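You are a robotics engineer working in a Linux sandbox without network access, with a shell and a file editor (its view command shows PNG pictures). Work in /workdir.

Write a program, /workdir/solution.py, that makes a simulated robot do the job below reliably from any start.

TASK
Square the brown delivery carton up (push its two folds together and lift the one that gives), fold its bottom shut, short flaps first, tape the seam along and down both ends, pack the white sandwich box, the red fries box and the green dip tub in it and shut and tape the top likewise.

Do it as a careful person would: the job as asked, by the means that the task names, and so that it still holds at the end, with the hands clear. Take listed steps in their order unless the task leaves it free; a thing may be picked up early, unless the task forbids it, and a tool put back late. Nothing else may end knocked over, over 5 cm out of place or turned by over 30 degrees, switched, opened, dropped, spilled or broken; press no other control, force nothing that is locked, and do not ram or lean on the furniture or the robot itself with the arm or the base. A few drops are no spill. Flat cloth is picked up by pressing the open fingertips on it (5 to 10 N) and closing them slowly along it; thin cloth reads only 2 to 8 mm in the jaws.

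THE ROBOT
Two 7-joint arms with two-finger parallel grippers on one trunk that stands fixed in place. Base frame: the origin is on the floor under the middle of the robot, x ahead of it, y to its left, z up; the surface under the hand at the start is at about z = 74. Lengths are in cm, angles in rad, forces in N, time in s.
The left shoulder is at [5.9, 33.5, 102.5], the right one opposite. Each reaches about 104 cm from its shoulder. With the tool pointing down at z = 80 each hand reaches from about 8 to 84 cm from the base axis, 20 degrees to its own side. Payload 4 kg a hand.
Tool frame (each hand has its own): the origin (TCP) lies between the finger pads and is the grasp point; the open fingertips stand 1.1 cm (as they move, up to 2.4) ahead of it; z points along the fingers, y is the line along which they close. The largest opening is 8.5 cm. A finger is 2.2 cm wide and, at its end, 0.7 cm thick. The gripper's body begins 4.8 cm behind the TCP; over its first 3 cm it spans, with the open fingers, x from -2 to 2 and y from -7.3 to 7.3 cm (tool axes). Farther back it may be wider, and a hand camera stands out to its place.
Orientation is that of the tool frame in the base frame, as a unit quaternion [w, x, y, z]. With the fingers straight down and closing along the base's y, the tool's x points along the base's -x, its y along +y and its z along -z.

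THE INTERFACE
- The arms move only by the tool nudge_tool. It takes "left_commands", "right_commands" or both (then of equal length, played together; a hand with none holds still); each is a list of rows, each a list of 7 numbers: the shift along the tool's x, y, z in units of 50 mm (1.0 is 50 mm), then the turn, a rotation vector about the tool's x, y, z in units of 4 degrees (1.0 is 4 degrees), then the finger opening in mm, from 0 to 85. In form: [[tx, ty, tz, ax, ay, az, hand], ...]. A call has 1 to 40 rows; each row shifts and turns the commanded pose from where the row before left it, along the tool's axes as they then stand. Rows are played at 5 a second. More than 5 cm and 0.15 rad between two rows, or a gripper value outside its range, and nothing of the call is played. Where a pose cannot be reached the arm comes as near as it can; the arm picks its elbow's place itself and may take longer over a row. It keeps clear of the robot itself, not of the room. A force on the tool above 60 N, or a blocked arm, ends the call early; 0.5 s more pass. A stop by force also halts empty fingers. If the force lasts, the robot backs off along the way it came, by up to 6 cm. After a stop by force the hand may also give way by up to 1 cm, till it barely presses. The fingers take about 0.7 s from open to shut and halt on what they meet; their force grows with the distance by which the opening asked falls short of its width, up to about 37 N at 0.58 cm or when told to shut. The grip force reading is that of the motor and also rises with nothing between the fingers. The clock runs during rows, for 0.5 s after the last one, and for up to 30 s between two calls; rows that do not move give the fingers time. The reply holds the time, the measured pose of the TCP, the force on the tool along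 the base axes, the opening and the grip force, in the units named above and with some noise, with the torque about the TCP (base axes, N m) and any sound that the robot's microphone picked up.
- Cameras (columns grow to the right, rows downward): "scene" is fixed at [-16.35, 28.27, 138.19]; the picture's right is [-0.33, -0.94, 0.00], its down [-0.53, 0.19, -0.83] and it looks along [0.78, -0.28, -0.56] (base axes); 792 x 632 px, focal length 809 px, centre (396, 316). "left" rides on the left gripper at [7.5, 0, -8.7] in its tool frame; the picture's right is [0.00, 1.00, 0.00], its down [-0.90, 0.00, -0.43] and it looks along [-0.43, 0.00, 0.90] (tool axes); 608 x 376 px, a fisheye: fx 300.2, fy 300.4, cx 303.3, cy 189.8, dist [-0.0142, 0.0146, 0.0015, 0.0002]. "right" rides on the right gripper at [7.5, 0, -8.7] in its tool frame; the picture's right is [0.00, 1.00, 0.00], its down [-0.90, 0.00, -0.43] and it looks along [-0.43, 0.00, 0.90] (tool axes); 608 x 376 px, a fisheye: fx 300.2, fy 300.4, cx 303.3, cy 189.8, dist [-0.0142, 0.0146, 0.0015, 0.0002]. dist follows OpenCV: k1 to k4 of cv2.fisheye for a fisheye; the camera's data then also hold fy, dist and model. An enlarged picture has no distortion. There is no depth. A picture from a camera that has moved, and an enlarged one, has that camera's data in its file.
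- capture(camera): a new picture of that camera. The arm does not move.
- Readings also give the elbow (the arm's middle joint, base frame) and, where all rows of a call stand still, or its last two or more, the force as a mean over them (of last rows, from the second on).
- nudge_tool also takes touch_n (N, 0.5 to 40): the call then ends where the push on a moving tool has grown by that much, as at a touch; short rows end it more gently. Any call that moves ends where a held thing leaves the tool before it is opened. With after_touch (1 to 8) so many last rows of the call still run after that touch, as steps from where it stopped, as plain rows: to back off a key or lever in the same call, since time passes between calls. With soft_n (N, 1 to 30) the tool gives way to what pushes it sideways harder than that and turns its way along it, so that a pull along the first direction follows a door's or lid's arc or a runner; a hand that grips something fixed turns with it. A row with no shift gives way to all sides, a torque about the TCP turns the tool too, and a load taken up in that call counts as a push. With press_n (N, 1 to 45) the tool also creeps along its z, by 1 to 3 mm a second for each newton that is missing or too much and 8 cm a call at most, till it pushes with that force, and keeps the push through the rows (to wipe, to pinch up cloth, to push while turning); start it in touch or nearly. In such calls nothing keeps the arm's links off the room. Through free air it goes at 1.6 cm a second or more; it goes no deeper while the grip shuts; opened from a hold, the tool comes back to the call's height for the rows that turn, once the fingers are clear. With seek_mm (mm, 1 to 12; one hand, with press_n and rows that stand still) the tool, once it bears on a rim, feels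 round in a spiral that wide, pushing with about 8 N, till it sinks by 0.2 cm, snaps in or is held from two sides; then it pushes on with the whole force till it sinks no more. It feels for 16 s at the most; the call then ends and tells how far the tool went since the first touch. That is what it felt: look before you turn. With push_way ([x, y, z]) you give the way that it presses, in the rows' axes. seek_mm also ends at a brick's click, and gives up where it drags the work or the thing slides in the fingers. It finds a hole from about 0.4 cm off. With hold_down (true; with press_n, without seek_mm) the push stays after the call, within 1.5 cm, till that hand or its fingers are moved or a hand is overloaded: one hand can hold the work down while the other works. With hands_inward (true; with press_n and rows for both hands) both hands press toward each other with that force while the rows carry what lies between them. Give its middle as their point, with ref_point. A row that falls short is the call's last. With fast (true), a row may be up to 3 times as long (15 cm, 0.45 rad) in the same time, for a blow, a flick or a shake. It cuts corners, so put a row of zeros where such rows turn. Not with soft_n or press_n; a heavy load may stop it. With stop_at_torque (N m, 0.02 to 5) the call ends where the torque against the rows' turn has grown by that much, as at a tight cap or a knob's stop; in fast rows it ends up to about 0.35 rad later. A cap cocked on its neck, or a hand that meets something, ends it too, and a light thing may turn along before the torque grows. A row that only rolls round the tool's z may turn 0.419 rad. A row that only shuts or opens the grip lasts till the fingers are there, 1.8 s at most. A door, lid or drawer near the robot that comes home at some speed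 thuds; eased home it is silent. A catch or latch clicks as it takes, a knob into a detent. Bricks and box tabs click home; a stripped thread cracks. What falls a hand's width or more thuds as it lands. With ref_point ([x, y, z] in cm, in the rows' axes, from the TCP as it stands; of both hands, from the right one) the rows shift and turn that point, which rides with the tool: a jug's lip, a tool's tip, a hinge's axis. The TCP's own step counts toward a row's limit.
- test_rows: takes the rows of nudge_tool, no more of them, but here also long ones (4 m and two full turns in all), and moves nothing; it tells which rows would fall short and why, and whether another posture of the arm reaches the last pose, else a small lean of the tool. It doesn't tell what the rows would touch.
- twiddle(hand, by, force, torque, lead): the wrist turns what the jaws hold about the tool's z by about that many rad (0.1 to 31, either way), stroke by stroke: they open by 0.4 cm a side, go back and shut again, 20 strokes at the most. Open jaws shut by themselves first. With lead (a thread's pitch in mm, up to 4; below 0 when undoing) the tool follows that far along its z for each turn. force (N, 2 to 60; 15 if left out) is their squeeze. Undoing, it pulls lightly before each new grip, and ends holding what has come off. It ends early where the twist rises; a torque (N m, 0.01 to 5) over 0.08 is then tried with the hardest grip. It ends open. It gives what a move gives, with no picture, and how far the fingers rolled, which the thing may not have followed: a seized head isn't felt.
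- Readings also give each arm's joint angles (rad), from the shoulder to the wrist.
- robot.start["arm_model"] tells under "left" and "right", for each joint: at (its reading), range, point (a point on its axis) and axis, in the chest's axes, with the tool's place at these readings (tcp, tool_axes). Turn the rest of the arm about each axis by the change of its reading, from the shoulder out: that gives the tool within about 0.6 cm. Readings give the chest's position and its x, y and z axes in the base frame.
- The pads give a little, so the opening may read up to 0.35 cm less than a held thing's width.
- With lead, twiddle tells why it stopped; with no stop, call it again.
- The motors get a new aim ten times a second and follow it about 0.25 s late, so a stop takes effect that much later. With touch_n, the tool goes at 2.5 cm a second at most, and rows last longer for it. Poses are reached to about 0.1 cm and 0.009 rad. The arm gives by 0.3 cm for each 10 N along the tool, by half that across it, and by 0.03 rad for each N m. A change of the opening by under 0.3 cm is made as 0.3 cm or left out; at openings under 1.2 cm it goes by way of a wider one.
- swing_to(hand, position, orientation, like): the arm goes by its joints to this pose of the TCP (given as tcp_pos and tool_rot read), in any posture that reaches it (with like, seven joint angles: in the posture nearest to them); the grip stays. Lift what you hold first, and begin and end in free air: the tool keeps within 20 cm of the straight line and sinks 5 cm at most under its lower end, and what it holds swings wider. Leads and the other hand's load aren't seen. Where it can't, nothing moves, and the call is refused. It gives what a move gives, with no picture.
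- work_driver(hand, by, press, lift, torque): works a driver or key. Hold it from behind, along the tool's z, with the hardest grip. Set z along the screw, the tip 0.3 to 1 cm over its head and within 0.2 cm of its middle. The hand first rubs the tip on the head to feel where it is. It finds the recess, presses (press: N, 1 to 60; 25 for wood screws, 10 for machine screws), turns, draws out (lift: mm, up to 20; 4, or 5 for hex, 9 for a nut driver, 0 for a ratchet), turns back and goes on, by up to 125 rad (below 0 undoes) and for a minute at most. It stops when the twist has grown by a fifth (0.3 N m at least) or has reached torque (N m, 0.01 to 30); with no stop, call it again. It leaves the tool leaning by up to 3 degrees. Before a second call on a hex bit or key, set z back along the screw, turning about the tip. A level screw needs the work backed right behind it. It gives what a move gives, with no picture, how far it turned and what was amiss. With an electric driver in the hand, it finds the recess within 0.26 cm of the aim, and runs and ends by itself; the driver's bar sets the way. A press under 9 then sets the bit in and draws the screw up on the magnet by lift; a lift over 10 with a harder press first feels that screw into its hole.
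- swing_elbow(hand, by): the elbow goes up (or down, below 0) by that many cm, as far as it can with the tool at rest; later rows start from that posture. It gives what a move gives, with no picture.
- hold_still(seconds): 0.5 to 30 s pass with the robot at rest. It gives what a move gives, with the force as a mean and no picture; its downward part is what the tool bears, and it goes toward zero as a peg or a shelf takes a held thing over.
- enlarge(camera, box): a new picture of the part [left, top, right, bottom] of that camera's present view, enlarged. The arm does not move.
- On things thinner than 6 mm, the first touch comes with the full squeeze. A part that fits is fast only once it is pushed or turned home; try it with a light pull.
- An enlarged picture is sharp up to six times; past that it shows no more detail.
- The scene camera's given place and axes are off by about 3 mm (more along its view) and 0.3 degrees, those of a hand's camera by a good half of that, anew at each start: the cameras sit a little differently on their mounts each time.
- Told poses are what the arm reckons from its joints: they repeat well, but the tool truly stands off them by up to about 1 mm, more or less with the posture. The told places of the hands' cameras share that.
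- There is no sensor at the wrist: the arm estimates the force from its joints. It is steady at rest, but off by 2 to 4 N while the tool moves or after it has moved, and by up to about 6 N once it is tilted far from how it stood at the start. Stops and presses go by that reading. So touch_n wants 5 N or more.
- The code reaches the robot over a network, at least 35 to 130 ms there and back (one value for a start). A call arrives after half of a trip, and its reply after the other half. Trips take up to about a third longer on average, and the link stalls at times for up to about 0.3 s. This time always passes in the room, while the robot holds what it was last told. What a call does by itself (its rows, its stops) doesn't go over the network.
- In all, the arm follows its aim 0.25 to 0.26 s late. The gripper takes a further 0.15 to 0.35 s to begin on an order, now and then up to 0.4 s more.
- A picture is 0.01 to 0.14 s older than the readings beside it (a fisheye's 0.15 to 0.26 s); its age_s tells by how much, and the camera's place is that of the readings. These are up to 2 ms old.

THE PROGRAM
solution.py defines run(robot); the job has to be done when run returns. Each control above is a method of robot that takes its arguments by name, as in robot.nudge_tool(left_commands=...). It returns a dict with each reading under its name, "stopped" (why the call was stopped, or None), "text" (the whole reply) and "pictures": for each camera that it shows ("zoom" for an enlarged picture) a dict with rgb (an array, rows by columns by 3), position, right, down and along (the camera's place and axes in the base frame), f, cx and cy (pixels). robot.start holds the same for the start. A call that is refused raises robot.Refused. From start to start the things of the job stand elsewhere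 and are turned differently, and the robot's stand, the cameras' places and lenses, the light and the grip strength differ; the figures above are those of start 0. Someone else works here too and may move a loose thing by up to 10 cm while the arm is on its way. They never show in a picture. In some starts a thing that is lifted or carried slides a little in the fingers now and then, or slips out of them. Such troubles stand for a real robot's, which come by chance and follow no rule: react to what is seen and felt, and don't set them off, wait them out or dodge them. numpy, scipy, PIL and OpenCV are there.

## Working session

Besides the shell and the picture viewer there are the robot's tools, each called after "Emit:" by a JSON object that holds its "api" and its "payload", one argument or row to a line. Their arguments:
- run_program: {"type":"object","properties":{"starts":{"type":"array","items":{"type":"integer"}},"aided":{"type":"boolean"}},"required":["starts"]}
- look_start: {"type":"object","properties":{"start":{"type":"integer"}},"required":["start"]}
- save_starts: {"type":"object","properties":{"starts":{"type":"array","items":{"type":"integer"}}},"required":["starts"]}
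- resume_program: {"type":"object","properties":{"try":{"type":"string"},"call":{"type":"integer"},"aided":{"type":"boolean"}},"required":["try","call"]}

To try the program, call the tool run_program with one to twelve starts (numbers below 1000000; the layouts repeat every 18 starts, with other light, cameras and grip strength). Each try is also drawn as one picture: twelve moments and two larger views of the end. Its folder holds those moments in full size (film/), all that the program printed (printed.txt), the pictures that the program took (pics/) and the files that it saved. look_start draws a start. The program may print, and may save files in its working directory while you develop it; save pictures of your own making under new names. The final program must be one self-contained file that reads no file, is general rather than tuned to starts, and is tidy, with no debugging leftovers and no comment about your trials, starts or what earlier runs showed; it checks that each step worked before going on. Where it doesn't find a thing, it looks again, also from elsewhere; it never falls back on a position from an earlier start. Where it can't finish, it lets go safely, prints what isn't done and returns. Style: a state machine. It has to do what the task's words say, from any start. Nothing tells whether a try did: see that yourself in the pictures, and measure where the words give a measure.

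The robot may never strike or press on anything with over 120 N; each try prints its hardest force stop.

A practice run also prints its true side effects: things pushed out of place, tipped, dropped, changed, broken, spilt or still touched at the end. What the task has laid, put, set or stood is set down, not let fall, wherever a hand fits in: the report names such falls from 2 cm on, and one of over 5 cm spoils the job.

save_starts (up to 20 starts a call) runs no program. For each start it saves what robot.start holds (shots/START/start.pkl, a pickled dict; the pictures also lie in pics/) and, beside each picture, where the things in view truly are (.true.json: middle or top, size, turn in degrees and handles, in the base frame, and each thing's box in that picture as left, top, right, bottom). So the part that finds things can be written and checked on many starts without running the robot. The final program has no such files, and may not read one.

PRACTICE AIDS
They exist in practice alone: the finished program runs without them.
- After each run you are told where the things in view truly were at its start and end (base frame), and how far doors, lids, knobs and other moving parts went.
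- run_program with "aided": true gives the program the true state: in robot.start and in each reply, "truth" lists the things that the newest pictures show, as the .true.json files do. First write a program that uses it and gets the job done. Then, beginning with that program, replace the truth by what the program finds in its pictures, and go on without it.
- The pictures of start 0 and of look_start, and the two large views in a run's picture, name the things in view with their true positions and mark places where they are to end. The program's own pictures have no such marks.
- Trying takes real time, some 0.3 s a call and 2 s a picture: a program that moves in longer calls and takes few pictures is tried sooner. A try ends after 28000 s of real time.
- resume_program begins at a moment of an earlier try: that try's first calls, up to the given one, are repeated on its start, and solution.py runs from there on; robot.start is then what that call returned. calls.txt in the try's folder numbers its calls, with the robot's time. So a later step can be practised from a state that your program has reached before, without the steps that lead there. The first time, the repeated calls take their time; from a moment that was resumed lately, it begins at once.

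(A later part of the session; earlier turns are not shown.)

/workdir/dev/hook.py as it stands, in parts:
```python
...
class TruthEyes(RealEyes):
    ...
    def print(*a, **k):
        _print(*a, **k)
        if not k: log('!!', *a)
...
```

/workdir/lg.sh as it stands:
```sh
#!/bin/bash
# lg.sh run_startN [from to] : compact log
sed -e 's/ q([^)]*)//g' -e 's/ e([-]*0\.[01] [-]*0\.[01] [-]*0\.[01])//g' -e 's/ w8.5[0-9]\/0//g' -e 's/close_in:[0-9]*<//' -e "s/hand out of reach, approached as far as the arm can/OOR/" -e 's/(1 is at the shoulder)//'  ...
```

View /workdir/runs/023_start0/film.png

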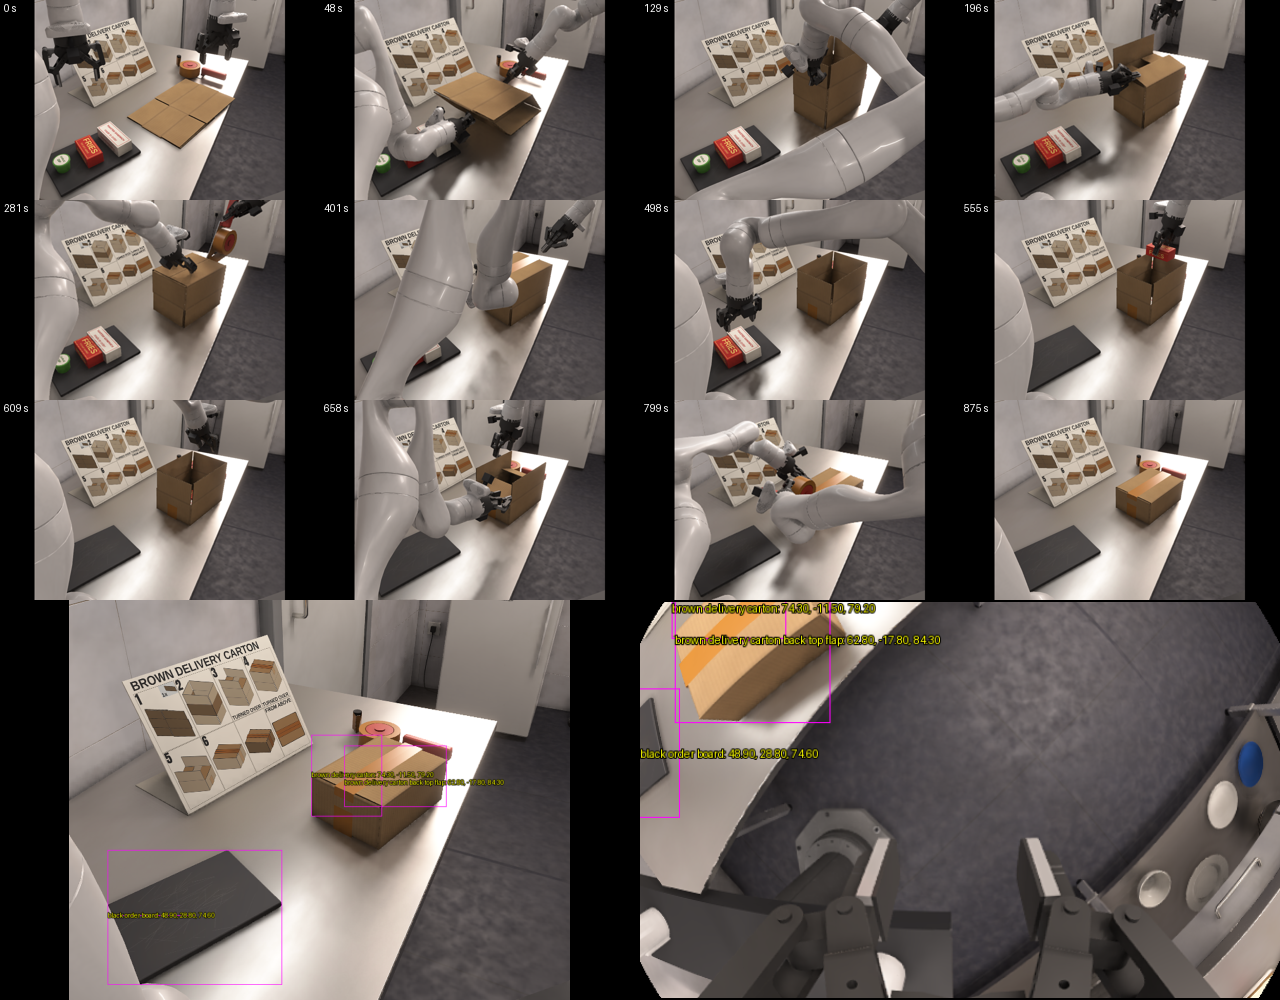

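```bash
cd /workdir && python3 - <<'E'
import pickle
for s in (4,12,0):
    st=pickle.load(open(f'shots/{s}/start.pkl','rb')); print(s,st['left_tcp_pos'],st['left_joint angles'],st['right_joint angles'])
E
for s in 4 12 0; do echo == $s; grep -E "out of reach|swing|STOP|!!|REFUSED" runs/023_start$s/log.txt | sed -e 's/ F([^)]*)//g' -e "s/hand out of reach, approached as far as the arm can/OOR/" -e 's/(1 is at the shoulder)//' -e 's/=>.*//' | cut -c1-330 | head -24; done
```

```text
4 [53.43, 9.74, 98.25] [0.106, 0.654, -0.651, 1.271, 0.389, 1.34, 2.4] [-0.724, 0.642, -1.457, 1.564, 0.639, 1.508, 2.389]
12 [49.99, 21.29, 101.01] [-0.258, 0.503, -0.819, 1.482, 0.372, 1.318, 2.552] [-0.791, 0.688, -1.531, 1.632, 0.689, 1.497, 2.354]
0 [46.46, 28.16, 105.25] [-0.257, 0.283, -0.499, 1.543, 0.138, 1.351, 2.889] [-0.054, 0.538, -0.682, 1.344, 0.335, 1.374, 2.519]
== 4
[4] 10s close_in:78<find_carton:99 |l p(-17.1 4.3 16.9) e(-2.7 4.1 4.1) q(0.1 1.4 -1.8 1.5 1.7 2.0 3.1) |r p(21.0 -7.4 18.8) e(-10.3 -6.7 5.5) q(-0.7 1.0 -1.0 1.3 0.4 0.9 1.5) ['left OOR: row 12 (row 12: joint 7 at its end ; short by 0.6 cm and 0.087 rad)'] 
[5] 23s close_in:78<find_carton:99 swing_to |l p(-14.5 0.1 12.8) e(2.6 -4.1 -4.1) q(1.4 0.9 0.9 1.6 -0.3 0.7 -1.3)
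[6] 25s close_in:78<find_carton:99 swing_to |r p(31.3 -0.7 13.2) e(-0.0 0.1 -0.0) q(-0.6 1.3 -1.0 0.8 0.2 0.9 1.1)
[17] 40s square:164 |r p(13.7 -0.2 19.7) e(-1.5 -0.3 3.2) ['right OOR: row 1 (row 1: joint 4 at its end ; short by 0.6 cm and 0.017 rad)'] 
[18] 41s square:166 |l p(-14.0 0.4 4.1) e(3.5 -0.5 0.5) |r p(13.5 -0.2 18.8) e(9.7 -0.1 6.0) ['right OOR: row 2 (row 2: joint 4 at its end ; short by 0.7 cm and 0.017 rad)'] 
[20] 57s square:168 |r p(12.8 0.0 16.3) e(-3.8 -0.1 0.2) ['right OOR: row 22 (row 22: joint 4 at its end ; short by 0.4 cm and 0.017 rad)'] 
[21] 58s square:169 |l p(-14.8 0.2 4.5) e(7.2 -0.5 -12.6) |r p(13.0 -0.1 16.3) e(-7.5 -0.2 -3.8) ['right OOR: row 1 (row 1: joint 4 at its end ; short by 1.3 cm and 0.017 rad)']
[23] 78s watch:105<square:171 swing_to |l p(-18.5 -4.0 20.2) e(-0.0 -0.0 -0.0) q(0.7 0.8 -0.6 1.4 -2.1 -1.2 -0.7) 
[28] 86s close_in:78<find_carton:99 swing_to |r p(16.3 -3.5 18.8) e(1.0 -0.7 2.7) q(-0.4 1.2 -0.2 0.6 -0.7 1.5 -0.3) 
!! turn: the right arm does not get there
[36] 100s close_in:78<find_carton:99 swing_to |r p(15.3 -2.8 16.1) e(0.0 0.0 -0.0) q(-0.5 1.3 -0.3 0.6 -0.8 1.5 -0.2) 
[40] 108s close_in:78<find_carton:99 |l p(-17.3 -3.9 15.4) e(-2.6 4.3 0.0) w6.05/0 q(0.5 1.4 -1.4 1.7 -0.8 -2.0 -3.1) |r p(17.4 -7.7 16.1) e(-3.2 5.5 0.0) q(-0.5 1.2 -0.3 0.7 -0.8 1.5 -0.2) ['left OOR: row 18 (row 18: joint 6, 7 at its end ; short by 0.2 cm and 0.122 rad)']
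[42] 117s close_in:78<find_carton:99 swing_to |r p(22.5 -15.0 16.2) e(0.0 0.0 0.1) q(-0.6 1.3 0.1 0.6 -1.1 1.7 -0.1)
!! turn: the hands do not feel the carton
[55] 140s close_in:78<find_carton:99 |l p(-19.6 -1.9 23.2) e(-0.1 -0.9 5.8) w6.05/0 q(0.7 1.4 -1.5 1.5 -0.7 -2.1 -3.1) |r p(16.0 -3.2 23.4) e(-0.4 -0.9 5.3) q(-0.6 1.1 0.1 0.7 -1.1 1.7 -0.1) ['left OOR: row 19 (row 19: joint 6, 7 at its end ; short by 0.2 cm and 0.07 rad)']
[56] 141s close_in:78<find_carton:99 |l p(-19.5 -1.9 23.2) e(-0.1 -1.1 7.9) w6.05/0 q(0.7 1.4 -1.5 1.5 -0.7 -2.0 -3.1) |r p(16.0 -3.2 23.4) e(-1.3 -1.5 7.3) q(-0.6 1.1 0.1 0.7 -1.1 1.7 -0.1) ['left OOR: row 1 (row 1: joint 6, 7 at its end ; short by 0.3 cm and 0.122 rad)']
[57] 147s close_in:78<find_carton:99 swing_to |l p(-19.4 -0.8 15.4) e(0.1 1.1 -7.8) w6.05/0 q(1.4 1.0 0.3 1.6 -1.7 -0.8 -1.2)
[58] 148s close_in:78<find_carton:99 swing_to |r p(17.3 -1.6 16.1) e(-0.0 0.1 0.0) q(-0.6 1.3 0.1 0.6 -1.1 1.7 -0.1)
!! turn: the hands do not feel the carton
!! turn: the hands do not feel the carton
!! Not done: taping its bottom, packing it, taping its top
== 12
[4] 8s close_in:78<find_carton:99 |l p(-28.5 -4.8 21.0) e(-14.0 -4.9 8.2) q(-0.2 1.4 -2.1 1.6 1.6 2.0 3.1) |r p(21.1 -7.1 21.6) e(-10.3 -7.2 8.3) q(-1.0 0.6 -1.1 1.8 0.6 1.0 1.4) ['left OOR: row 11 (row 11: joint 7 at its end ; short by 1.0 cm and 0.105 rad)'] 
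[5] 19s close_in:78<find_carton:99 swing_to |l p(-14.5 0.1 12.8) e(14.0 4.9 -8.2) q(0.8 0.7 0.3 1.6 -0.3 0.4 -0.3)
[6] 23s close_in:78<find_carton:99 swing_to |r p(31.4 0.1 13.3) e(0.0 -0.0 -0.0) q(-0.5 0.6 -0.1 1.8 -0.6 0.6 1.0)
[26] 79s close_in:78<find_carton:99 |l p(-19.3 -1.7 16.8) e(-0.1 -0.4 0.7) w5.99/0 q(0.3 0.6 -0.2 2.2 -3.0 0.6 -3.1) |r p(19.3 -1.4 17.5) e(-0.1 -0.6 0.4) q(-0.4 0.5 0.1 1.8 -0.9 0.8 -0.5) ['left OOR: row 34 (row 34: joint 5, 7 at its end ; short by 0.2 cm and 0.07 rad)']
[27] 80s close_in:78<find_carton:99 |l p(-19.3 -1.7 16.8) e(0.0 -0.9 1.5) w5.99/0 q(0.3 0.6 -0.3 2.2 -3.0 0.6 -3.1) |r p(19.3 -1.3 17.5) e(-0.2 -1.1 1.1) q(-0.4 0.5 0.1 1.8 -0.9 0.8 -0.5) ['left OOR: row 1 (row 1: joint 5, 7 at its end ; short by 0.1 cm and 0.122 rad)']
[28] 89s close_in:78<find_carton:99 swing_to |l p(-19.4 -0.8 15.3) e(-0.1 0.8 -1.5) w5.99/0 q(0.0 0.9 -0.6 2.2 0.0 -1.0 -1.4) 
[29] 90s close_in:78<find_carton:99 swing_to |r p(19.6 -0.2 16.4) e(0.0 0.0 0.0) q(-0.5 0.6 0.0 1.8 -0.9 0.9 -0.6)
[39] 111s watch:105<turn:182 |l p(-19.2 -0.5 20.3) e(-0.6 2.8 0.1) w5.99/0 q(1.1 0.9 1.3 1.6 -1.5 1.6 -3.1) |r p(19.4 -1.1 20.9) e(0.7 2.3 0.5) q(-0.5 0.8 0.0 1.2 -0.7 1.3 -0.6) ['left OOR: row 11 (row 11: joint 7 at its end ; short by 0.0 cm and 0.07 rad)'] 
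[41] 118s watch:105<turn:182 swing_to |r p(18.5 -4.1 20.2) e(-0.0 -0.1 0.0) q(-0.3 0.6 0.2 1.5 -0.8 1.1 -0.2)
[45] 123s close_in:78<find_carton:99 |l p(-18.6 -4.0 21.0) e(-0.1 -0.0 -3.1) w5.99/0 q(1.6 1.5 2.1 1.7 -1.6 1.6 -3.1) |r p(18.4 -4.0 21.3) e(-0.1 0.1 -2.8) q(-0.3 0.6 0.2 1.4 -0.8 1.2 -0.2) ['left OOR: row 11 (row 11: joint 7 at its end ; short by 0.2 cm and 0.14 rad)']
[47] 130s close_in:78<find_carton:99 swing_to |r p(18.5 -4.0 24.9) e(-0.0 0.0 -0.0) q(-0.3 0.6 0.3 1.4 -0.8 1.3 -0.3)
[56] 156s watch:105<fold_short:246 |l p(-16.6 -1.0 27.1) e(1.5 2.3 1.8) q(1.5 1.4 2.2 1.4 -1.5 1.7 -3.1) |r p(16.5 -1.1 27.1) e(-1.6 2.2 1.8) q(-0.2 0.5 0.3 1.4 -0.7 1.2 -0.4) ['left OOR: row 10 (row 10: joint 7 at its end ; short by 0.1 cm and 0.14 rad)']
[58] 162s watch:105<fold_short:246 swing_to |r p(18.5 -4.0 24.9) e(0.0 -0.0 0.0) q(-0.3 0.6 0.3 1.4 -0.8 1.3 -0.3)
[77] 202s close_in:78<find_carton:99 |l p(-18.7 -3.0 23.9) e(0.1 -11.1 -1.3) w4.00/0 q(-0.5 1.4 -1.4 2.0 -3.0 0.2 -3.1) |r p(12.8 4.3 31.2) e(-5.4 7.9 6.0) w8.48/0 q(-0.0 0.6 0.1 1.0 -0.2 1.3 0.4) ['left OOR: row 5 (row 5: joint 5, 7 at its end ; short by 0.2 cm and 0.087 rad)']
[79] 208s close_in:78<find_carton:99 swing_to |r p(18.5 -4.0 24.9) e(0.0 0.0 0.0) w8.48/0 q(-0.3 0.6 0.2 1.4 -0.8 1.2 -0.3)
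[103] 246s rise:62<swing_gun:358 |r p(33.3 -16.6 13.9) e(-0.0 0.0 -0.1) w2.21/23 
[104] 250s swing_gun:359<tape:317 |r p(33.9 -4.0 36.9) e(-0.1 0.0 -0.1) w2.21/24 q(-0.1 0.4 0.6 1.5 -1.0 0.8 -2.0) 
[105] 256s swing_gun:360<tape:317 |r p(33.9 -3.9 36.9) e(-0.1 0.1 -0.1) w2.21/24 q(-0.7 0.6 0.0 1.1 -0.8 1.2 1.2) 
[106] 258s swing_gun:361<tape:317 |r p(30.7 -0.1 41.6) e(-0.0 -0.1 0.0) w2.21/24 q(-0.6 0.6 0.0 1.0 -0.8 1.3 1.0) 
[107] 261s close_in:78<find_carton:99 |l p(-15.5 3.6 25.6) e(-7.8 2.4 -4.6) w8.51/0 q(-0.3 1.0 -1.1 2.0 -3.1 0.4 -3.0) |r p(30.7 -0.1 41.6) e(-0.0 -0.1 0.0) w2.21/24 q(-0.6 0.6 0.0 1.0 -0.8 1.3 1.0) ['left OOR: row 12 (row 12: joint 5, 7 at its end ; short by 0.3 cm and 0.052 rad)']
[119] 292s tape:334 |l p(-3.9 0.0 21.7) e(-0.0 0.0 -0.7) w8.51/0 STOP stopped in row 6 (left hand): the held thing left the tool; the commanded pose is now the measured one ['heard: snap'] 
[133] 331s rise:62<swing_gun:358 |r p(23.2 -0.1 44.2) e(-0.0 -0.1 -0.2) w2.21/24
[134] 334s swing_gun:359<return_gun:366 |r p(34.0 -4.0 36.9) e(-0.0 -0.0 -0.1) w2.21/24 q(-0.6 0.5 0.0 1.2 -0.8 1.1 1.3) 
[135] 341s swing_gun:360<return_gun:366 |r p(34.0 -4.0 36.9) e(-0.0 -0.0 -0.1) w2.21/24 q(-0.1 0.4 0.6 1.4 -1.0 0.9 -2.0) 
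== 0
[4] 10s close_in:78<find_carton:99 |l p(-23.6 1.9 21.0) e(-9.2 1.8 8.2) q(-0.3 1.4 -2.1 1.8 1.5 2.0 3.1) |r p(21.1 -5.3 19.4) e(-10.4 -5.4 6.0) q(-0.2 0.7 -0.3 1.3 0.0 1.0 1.5) ['left OOR: row 14 (row 14: joint 6, 7 at its end ; short by 0.9 cm and 0.087 rad)'] 
[5] 21s close_in:78<find_carton:99 swing_to |l p(-14.5 0.1 12.8) e(9.1 -1.7 -8.2) q(1.2 0.6 0.7 1.9 -0.4 0.3 -0.7)
[6] 25s close_in:78<find_carton:99 swing_to |r p(31.5 0.1 13.3) e(0.0 -0.0 -0.0) q(-0.4 1.0 -0.6 1.1 0.1 0.9 0.6)
[26] 78s close_in:78<find_carton:99 |l p(-19.0 -2.1 17.6) e(0.3 -0.8 1.4) w6.03/0 q(1.5 0.6 1.0 2.3 -3.1 0.3 -3.1) |r p(19.1 -1.9 18.0) e(-0.2 -1.0 0.9) q(-0.4 0.9 -0.4 1.1 -0.4 1.1 -0.8) ['left OOR: row 27 (row 27: joint 5, 7 at its end ; short by 0.1 cm and 0.087 rad)']
[27] 79s close_in:78<find_carton:99 |l p(-19.0 -2.1 17.7) e(0.4 -1.3 2.3) w6.09/0 q(1.5 0.6 1.0 2.3 -3.1 0.3 -3.1) |r p(19.2 -1.9 18.0) e(-0.4 -1.7 1.6) q(-0.4 0.9 -0.4 1.1 -0.4 1.1 -0.8) ['left OOR: row 1 (row 1: joint 5, 7 at its end ; short by 0.2 cm and 0.122 rad)']
[28] 87s close_in:78<find_carton:99 swing_to |l p(-19.4 -0.8 15.4) e(-0.4 1.3 -2.3) w6.09/0 q(1.0 0.7 0.2 2.4 -0.6 -1.1 -2.0)
[29] 89s close_in:78<find_carton:99 swing_to |r p(19.6 -0.2 16.4) e(0.0 0.0 -0.0) q(-0.2 1.0 0.0 1.0 -0.7 1.3 -0.7)
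[39] 109s watch:105<turn:182 |l p(-19.2 -0.7 20.3) e(-0.5 2.6 0.1) w6.09/0 q(0.9 1.0 1.4 1.6 -1.5 1.7 -3.1) |r p(19.2 -1.2 20.9) e(0.5 2.2 0.6) q(-0.2 0.9 0.1 1.0 -0.7 1.3 -0.7) ['left OOR: row 12 (row 12: joint 7 at its end ; short by 0.0 cm and 0.052 rad)'] 
[41] 117s watch:105<turn:182 swing_to |r p(18.5 -4.1 20.2) e(-0.0 -0.1 -0.0) q(-0.3 0.7 -0.1 1.3 -0.6 1.0 -0.5)
[45] 121s close_in:78<find_carton:99 |l p(-18.6 -4.0 21.3) e(-0.0 -0.0 -2.8) w6.03/0 q(1.5 1.3 2.0 1.9 -1.5 1.4 -3.1) |r p(18.5 -4.0 21.5) e(-0.0 0.1 -2.7) q(-0.3 0.7 -0.1 1.3 -0.6 1.0 -0.5) ['left OOR: row 13 (row 13: joint 7 at its end ; short by 0.1 cm and 0.14 rad)']
[47] 128s close_in:78<find_carton:99 swing_to |r p(18.5 -4.0 24.9) e(-0.0 0.0 0.0) q(-0.3 0.7 -0.1 1.2 -0.6 1.1 -0.6)
[56] 156s watch:105<fold_short:246 |l p(-16.6 -1.1 27.0) e(1.5 2.3 1.7) q(1.4 1.4 2.2 1.6 -1.5 1.7 -3.1) |r p(16.6 -1.2 27.0) e(-1.5 2.2 1.7) q(-0.2 0.6 -0.0 1.2 -0.5 1.1 -0.7) ['left OOR: row 11 (row 11: joint 7 at its end ; short by 0.0 cm and 0.052 rad)']
[58] 163s watch:105<fold_short:246 swing_to |r p(18.4 -4.0 24.9) e(-0.1 0.0 0.0) q(-0.3 0.7 -0.1 1.3 -0.6 1.1 -0.6)
[77] 203s close_in:78<find_carton:99 |l p(-18.7 -2.8 23.7) e(0.1 -10.9 -1.5) w4.00/0 q(-0.7 1.4 -1.4 2.0 -3.0 -0.1 -3.1) |r p(12.9 3.8 31.0) e(-5.3 7.4 5.8) w8.53/0 q(0.0 0.8 -0.1 0.7 -0.0 1.4 0.1) ['left OOR: row 6 (row 6: joint 5, 7 at its end ; short by 0.3 cm and 0.122 rad)']
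[79] 209s close_in:78<find_carton:99 swing_to |r p(18.5 -4.0 24.9) e(0.0 0.0 0.0) w8.53/0 q(-0.3 0.7 -0.1 1.3 -0.5 1.1 -0.6)
[103] 251s rise:62<swing_gun:358 |r p(28.4 9.6 14.0) e(0.1 -0.1 0.0) w2.20/37 
[104] 254s swing_gun:359<tape:317 |r p(34.0 -4.0 37.0) e(0.0 -0.0 0.0) w2.20/36 q(-0.4 0.7 0.1 1.0 -0.8 1.2 -1.8) 
[105] 260s swing_gun:360<tape:317 |r p(34.0 -4.0 37.0) e(0.0 -0.0 0.0) w2.20/37 q(-0.7 0.7 -0.4 1.0 -0.5 1.0 0.9) 
[106] 262s swing_gun:361<tape:317 |r p(30.8 0.0 41.6) e(0.1 0.0 0.0) w2.20/37 q(-0.5 0.7 -0.4 0.9 -0.4 1.1 0.7) 
[118] 291s tape:334 |l p(-3.9 -0.0 21.8) e(-0.1 -0.0 -0.7) w8.53/0 STOP stopped in row 6 (left hand): the held thing left the tool; the commanded pose is now the measured one 
[130] 328s rise:62<swing_gun:358 |r p(23.3 -0.0 44.3) e(0.1 -0.0 -0.1) w2.20/37
[131] 331s swing_gun:359<return_gun:366 |r p(34.0 -4.1 37.1) e(0.0 -0.1 0.1) w2.20/37 q(-0.6 0.6 -0.3 1.1 -0.5 0.9 1.0) 
[132] 337s swing_gun:360<return_gun:366 |r p(34.0 -4.1 37.0) e(0.0 -0.1 0.0) w2.20/37 q(-0.4 0.7 0.2 1.0 -0.9 1.2 -1.8) 
[133] 340s swing_gun:361<return_gun:366 |r p(28.1 9.7 13.1) e(0.1 0.2 0.1) w2.20/37 q(-0.2 1.0 0.1 1.1 -1.0 0.7 -1.6)
```

```bash
cd /workdir && W=200 ./lg.sh 023_start12 | grep -v "^   see" | sed -n '80,135p' | sed -e 's/ w2.2[0-9]*\/[0-9]*//' ; python3 - <<'E'
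import pickle,numpy as np
for s in range(0,18,3):
    st=pickle.load(open(f'/workdir/shots/{s}/start.pkl','rb')); print(s,st['chest position'],st['chest axes'][0],st['arm_model']['left']['point'][1],st['arm_model']['right']['point'][1],st['pictures']['scene']['position'])
E
```

```text
[114] 278s tape:322 |r p(25.1 -0.0 31.6) F(-3 -2 -3)
[115] 280s tape:324 |r p(23.0 -0.1 31.7) e(0.4 -0.1 0.1) F(1 -2 -4)
[116] 282s tape:325 |r p(22.9 -0.1 34.1) e(0.4 -0.1 0.1) F(1 -2 -4) ['heard: rip']
[117] 287s tape:332 |r p(17.4 -0.1 39.8) F(-0 -1 -1) ['heard: rip, rip']
[118] 290s tape:333 |r p(9.2 -0.0 40.0) e(0.5 -0.0 0.8) F(4 0 9) w3.95/23 => Kbf=90 rbf=90 fbf=90 lbf=90 lw=90 d(-0.0 -0.0) 0 t90 in(-4.1 4.5 3.4)
[119] 292s tape:334 |l p(-3.9 0.0 21.7) e(-0.0 0.0 -0.7) F(-1 -1 -1) STOP stopped in row 6 (left hand): the held thing left the tool; the commanded pose is now the measured one ['heard: snap'] => Kbf=
[120] 292s tape:334 |l p(-3.9 0.0 22.5) F(-1 -0 -1)
[121] 294s tape:335 |l p(-7.3 6.7 24.3) F(1 -2 1) => Kbf=90 rbf=90 fbf=90 lbf=90 lw=90 d(-24.3 -0.0) -37 t90 in(-6.1 1.7 4.2)
[122] 297s tape:336 |l p(-7.3 6.7 19.8) F(3 -0 2) => Kbf=90 rbf=90 fbf=90 lbf=90 lw=90 d(-24.3 -0.0) -37 t90 in(-6.0 1.7 4.2)
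[123] 305s tape:338 |r p(-19.9 -0.1 38.9) F(-2 -2 -2) => Kbf=90 rbf=90 fbf=90 lbf=90 lw=90 d(-26.4 0.7) -37 t90 in(-6.1 1.7 4.2)
[124] 314s tape:339 |r p(-28.4 -0.1 27.3) e(-0.1 -0.1 0.3) F(-2 -2 5) w2.69/24 => Kbf=90 rbf=90 fbf=90 lbf=90 lw=90 d(-26.5 0.4) -38 t90 in(-6.0 3.1 3.2)
[125] 316s tape:341 |r p(-25.8 -0.1 29.5) F(-5 -1 1) w2.63/23 => Kbf=90 rbf=90 fbf=90 lbf=90 lw=90 d(-26.6 0.4) -38 t90 in(-6.1 2.9 3.1)
[126] 317s tape:341 |r p(-23.8 -0.1 31.0) F(-3 -3 0) w2.52/24 => Kbf=90 rbf=90 fbf=90 lbf=90 lw=90 d(-26.6 0.4) -38 t90 in(-6.3 2.7 3.0)
[127] 319s tape:341 |r p(-22.1 -0.2 31.9) e(0.0 -0.2 0.0) F(-2 -3 0) w2.44/24 => Kbf=90 rbf=90 fbf=90 lbf=90 lw=90 d(-26.6 0.4) -39 t90 in(-6.4 2.4 2.9)
[128] 320s tape:341 |r p(-20.5 -0.2 32.7) e(-0.0 -0.2 0.0) F(-2 -3 0) => Kbf=90 rbf=90 fbf=90 lbf=90 lw=90 d(-27.4 0.2) -42 t90 in(-6.9 1.9 2.4)
[129] 322s tape:344 |r p(-24.3 -0.1 32.6) F(-0 -4 -1) => Kbf=90 rbf=90 fbf=90 lbf=90 lw=90 ltf=5 d(-30.7 1.5) -48 t90 in(-6.8 1.8 2.3)
[130] 327s tape:345 |r p(23.2 -0.1 44.3) F(-1 -2 -4) => Kbf=90 rbf=90 fbf=90 lbf=90 lw=90 ltf=2 d(-30.4 1.2) -48 t90 in(-6.9 1.7 2.8)
[131] 329s tape:346 |l p(-7.3 6.7 25.3) F(2 0 1) => Kbf=90 rbf=90 fbf=90 lbf=90 lw=90 ltf=2 d(-30.4 1.2) -48 t90 in(-6.8 1.8 3.0)
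[132] 330s tape:348 |l p(-17.3 6.7 29.3) F(2 -2 -0)
[133] 331s rise:62<swing_gun:358 |r p(23.2 -0.1 44.2) e(-0.0 -0.1 -0.2) F(-1 -3 -3)
[134] 334s swing_gun:359<return_gun:366 |r p(34.0 -4.0 36.9) F(-2 -1 -4) => Kbf=90 rbf=90 fbf=90 lbf=90 lw=90 ltf=2 d(-30.4 1.2) -48 t90 in(-6.8 1.7 3.1)
[135] 341s swing_gun:360<return_gun:366 |r p(34.0 -4.0 36.9) F(-2 -1 -3) => Kbf=90 rbf=90 fbf=90 lbf=90 lw=90 ltf=2 d(-30.4 1.2) -48 t90 in(-6.3 1.7 4.5)
[136] 344s swing_gun:361<return_gun:366 |r p(33.0 -16.6 13.0) F(-3 -1 -3) => Kbf=90 rbf=90 fbf=90 lbf=90 lw=90 ltf=2 d(-30.4 1.2) -48 t90 in(-6.4 1.8 4.6)
[137] 346s return_gun:367 |r p(33.1 -16.6 5.0) F(-1 -3 -3) => Kbf=90 rbf=90 fbf=90 lbf=90 lw=90 ltf=2 d(-30.4 1.2) -48 t90 in(-6.4 1.8 4.5)
[138] 348s return_gun:368 |r p(33.1 -16.7 3.0) F(-1 -3 -4) => Kbf=90 rbf=90 fbf=90 lbf=90 lw=90 ltf=2 d(-30.4 1.2) -48 t90 in(-6.4 1.7 4.6)
[139] 350s return_gun:370 |r p(33.1 -16.7 3.0) F(-3 -3 1) w4.96/0 => Kbf=90 rbf=90 fbf=90 lbf=90 lw=90 ltf=2 d(-30.4 1.2) -48 t90
[140] 352s return_gun:371 |r p(33.1 -16.6 10.0) F(-3 -2 1) w4.96/0
[144] 355s rise:62<return_gun:376 |r p(33.0 -16.7 29.0) F(-4 -4 1) w4.96/0
[145] 358s watch:105<return_gun:381 |l p(-17.5 5.6 28.7) e(0.5 4.8 1.9) F(1 -1 -0) |r p(31.2 -15.1 28.4) e(6.2 -5.5 1.8) F(-3 -2 1) w4.96/0 ['left OOR: row 9 (row 9: joint 5, 7 at its end ; short by 0
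[146] 364s watch:105<return_gun:381 |l p(-18.2 -1.0 26.2) e(0.2 2.3 1.0) F(-0 -3 -0) |r p(31.0 -11.5 28.7) e(11.4 -6.7 3.5) F(-2 -1 1) w4.96/0 ['left OOR: row 26 (row 26: joint 5, 7 at its end ; short
[147] 364s watch:105<return_gun:381 |l p(-18.2 -0.9 26.1) e(0.3 3.1 1.2) F(-1 -3 -0) |r p(30.9 -11.5 28.8) e(12.4 -7.5 3.8) F(-2 -1 1) w4.96/0 ['left OOR: row 1 (row 1: joint 5, 7 at its end ; short b
[148] 373s watch:105<return_gun:381 swing_to |l p(-18.5 -4.0 24.9) e(-0.3 -3.1 -1.2) F(-2 -1 -0)
[149] 376s watch:105<return_gun:381 swing_to |r p(18.5 -4.0 24.9) F(-3 -3 1) w4.96/0
[153] 384s find_carton:99 |l p(-19.1 -2.1 22.5) e(0.2 -0.8 1.6) F(-1 -2 1) w6.08/0 |r p(19.2 -2.0 22.8) e(-0.2 -1.1 1.0) F(-3 -4 2) ['left OOR: row 27 (row 27: joint 5, 7 at its end ; short by 0.2 cm 
[154] 385s find_carton:99 |l p(-19.1 -1.9 22.5) e(0.3 -1.1 2.4) F(-1 -3 -0) w6.08/0 |r p(19.2 -2.0 22.8) e(-0.4 -1.8 1.6) F(-3 -4 2) ['left OOR: row 1 (row 1: joint 5, 7 at its end ; short by 0.2 cm a
[155] 392s find_carton:99 swing_to |l p(-19.4 -0.8 20.1) e(-0.3 1.1 -2.4) F(-2 -0 -3) w5.99/0 => Kbf=89 rbf=90 fbf=90 lbf=90 lw=90 Ktf=-39 rtf=-36 ltf=6 d(-36.3 5.7) -64 t92
[156] 393s find_carton:99 swing_to |r p(19.6 -0.2 21.1) F(-2 -1 2)
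[160] 405s find_carton:99 |l p(-43.6 21.3 20.5) e(0.7 -0.4 0.5) F(-1 2 10) w5.91/0 |r p(-25.7 -11.1 21.0) e(-0.1 0.3 -0.1) F(-3 0 -0) ['left OOR: row 40 (row 40: joint 5, 7 at its end ; short by 0.8 c
[161] 406s find_carton:99 |l p(-43.7 21.4 20.3) e(1.8 -1.4 0.2) F(-1 1 6) w5.91/0 |r p(-26.1 -11.2 21.1) e(1.9 0.7 -0.0) F(-3 -2 -0) ['left OOR: row 1 (row 1: joint 5, 7 at its end ; short by 0.4 cm a
[162] 417s find_carton:99 swing_to |l p(-45.4 22.9 20.2) e(-1.7 1.5 -0.1) F(3 1 2) w5.91/0 => Kbf=90 rbf=90 fbf=89 lbf=90 lw=90 Ktf=-40 rtf=-36 ltf=6 d(-46.7 5.8) -152 t92
[163] 421s find_carton:99 swing_to |r p(-27.9 -12.0 21.1) F(-0 -1 0)
[167] 428s find_carton:99 |l p(-56.1 22.9 19.8) e(-0.1 -0.1 -0.3) F(5 -1 -0) w5.99/0 |r p(-55.0 -5.9 21.2) F(-4 -1 -0) ['heard: thud, thud'] => Kbf=90 rbf=90 fbf=89 lbf=90 lw=89 Ktf=-40 rtf=-36 ltf=54
       [-0.39, -0.92,  0.  ],
       [ 0.  ,  0.  ,  1.  ]]), grip=None) (0.00 0.00 0.00) 1.9s
[171] 432s carry:205<turn:181 |l p(-12.7 -0.7 17.0) e(3.7 0.1 2.9) F(1 2 1) w5.99/0 |r p(17.7 -0.2 17.5) e(1.2 0.0 2.4) F(3 -2 1) ['left OOR: row 3 (row 3: joint 6 at its end ; short by 1.0 cm and 0.0
[172] 434s carry:206<turn:181 |l p(-12.9 -0.7 16.2) e(1.0 0.0 2.2) F(1 3 0) w5.99/0 |r p(16.8 -0.2 17.5) e(2.7 -0.0 2.4) F(2 -5 2) ['left OOR: row 3 (row 3: joint 6 at its end ; short by 0.5 cm and 0.
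[173] 435s carry:210<turn:181 |l p(-12.9 -0.7 16.1) e(-9.7 -16.5 -2.0) F(1 2 0) w5.99/0 |r p(16.8 -0.2 18.1) e(-1.1 -34.2 -0.7) F(1 -4 0) ['left OOR: row 1 (row 1: joint 6 at its end ; short by 0.6 cm
[174] 443s carry:210<turn:181 |l p(6.0 28.0 15.8) F(2 2 0) w5.99/0 |r p(29.2 14.7 15.5) e(11.7 -38.7 -0.8) F(2 -3 -0)
[175] 447s carry:210<turn:181 |l p(13.0 37.7 12.5) e(-2.4 -3.7 1.6) F(2 2 1) w5.99/0 |r p(35.9 24.0 12.3) e(19.8 -45.4 0.7) F(2 -3 0) ['right OOR: row 14 (row 14: joint 4 at its end ; short by 0.5 cm 
[176] 448s carry:211<turn:181 |l p(13.0 37.7 12.5) e(-2.4 -3.7 1.9) F(2 2 1) w5.99/0 |r p(35.5 24.4 12.4) e(4.4 -10.5 0.5) F(2 -1 0) ['right OOR: row 3 (row 3: joint 4 at its end ; short by 0.4 cm and
[177] 449s carry:211<turn:181 |l p(13.0 37.7 12.5) e(-2.4 -3.7 1.9) F(2 2 0) w5.99/0 |r p(35.2 24.9 12.4) e(4.3 -10.5 0.5) F(0 -3 1) ['right OOR: row 3 (row 3: joint 4 at its end ; short by 0.4 cm and
[178] 451s carry:211<turn:181 |l p(13.0 37.7 12.5) e(-2.4 -3.7 1.9) F(2 1 1) w5.99/0 |r p(34.8 25.3 12.5) e(4.0 -10.4 0.7) F(2 -3 2) ['right OOR: row 3 (row 3: joint 4 at its end ; short by 0.4 cm and
[179] 452s carry:211<turn:181 |l p(13.0 37.7 12.5) e(-2.4 -3.7 1.9) F(2 2 1) w5.99/0 |r p(34.6 25.8 12.5) e(4.0 -10.5 0.7) F(3 -3 1) ['right OOR: row 3 (row 3: joint 4 at its end ; short by 0.4 cm and
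[180] 453s carry:211<turn:181 |l p(13.0 37.7 12.5) e(-2.4 -3.7 1.9) F(2 1 1) w5.99/0 |r p(34.1 26.5 12.6) e(3.7 -10.3 0.8) F(2 -1 1) ['right OOR: row 4 (row 4: joint 4 at its end ; short by 0.4 cm and
[181] 455s carry:211<turn:181 |l p(13.0 37.7 12.5) e(-2.4 -3.7 1.9) F(2 1 1) w5.99/0 |r p(33.6 27.2 12.6) e(3.6 -10.5 0.8) F(3 -3 0) ['right OOR: row 4 (row 4: joint 4 at its end ; short by 0.4 cm and
[182] 456s carry:211<turn:181 |l p(13.0 37.7 12.5) e(-2.4 -3.7 1.9) F(2 1 1) w5.99/0 |r p(33.1 27.9 12.6) e(3.4 -10.3 0.8) F(2 -4 2) ['right OOR: row 4 (row 4: joint 4 at its end ; short by 0.4 cm and
0 [0.0, -0.0, 102.49] [1.0, -0.0002, 0.0] [5.86, 33.52, 0.0] [5.97, -33.54, 0.0] [-16.35  28.27 138.19]
3 [0.01, -0.01, 102.48] [1.0, -0.0002, 0.0] [6.26, 33.47, 0.0] [6.19, -33.5, 0.0] [ 77.57 -48.03 157.12]
6 [-0.01, 0.0, 102.46] [1.0, -0.0002, 0.0] [5.98, 33.54, 0.0] [5.74, -33.47, 0.0] [ 75.23 -73.89 151.94]
9 [0.01, -0.0, 102.48] [1.0, 0.0, 0.0] [5.8, 33.5, 0.0] [5.68, -33.43, 0.0] [ 38.04  60.02 178.35]
12 [0.01, 0.02, 102.48] [1.0, 0.0, 0.0] [5.86, 33.52, 0.0] [5.62, -33.38, 0.0] [ 48.47 -82.94 142.67]
15 [-0.01, 0.01, 102.48] [1.0, 0.0, 0.0] [5.99, 33.54, 0.0] [5.73, -33.47, 0.0] [ 38.45 -74.23 146.79]
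```

```bash
cd /workdir && ls && wc -l src/* dev/*.py
```

```text
__pycache__
build.sh
dev
lg.sh
log.txt
mk.sh
mont.py
pics
rk.sh
runs
shots
solution.py
src
start0
tmp
vt.sh
   146 src/10_geometry.py
   163 src/20_arms.py
   277 src/30_eyes.py
   230 src/40_poses.py
   482 src/50_job.py
    30 dev/exp1.py
    26 dev/exp10.py
    25 dev/exp11.py
    16 dev/exp12.py
    11 dev/exp13.py
    15 dev/exp14.py
    22 dev/exp15.py
    13 dev/exp16.py
    58 dev/exp2.py
    30 dev/exp3.py
    18 dev/exp4.py
    30 dev/exp5.py
    55 dev/exp6.py
    44 dev/exp7.py
    32 dev/exp8.py
     8 dev/exp9.py
   172 dev/hook.py
    13 dev/k1.py
    27 dev/k10.py
    16 dev/k2.py
     9 dev/k3.py
    11 dev/k4.py
    14 dev/k5.py
    12 dev/k6.py
     8 dev/k7.py
    18 dev/k8.py
     8 dev/k9.py
   288 dev/lib.py
    29 dev/p1.py
    16 dev/util.py
    28 dev/v0.py
    22 dev/v1.py
    13 dev/v2.py
     8 dev/v3.py
  2443 total
```

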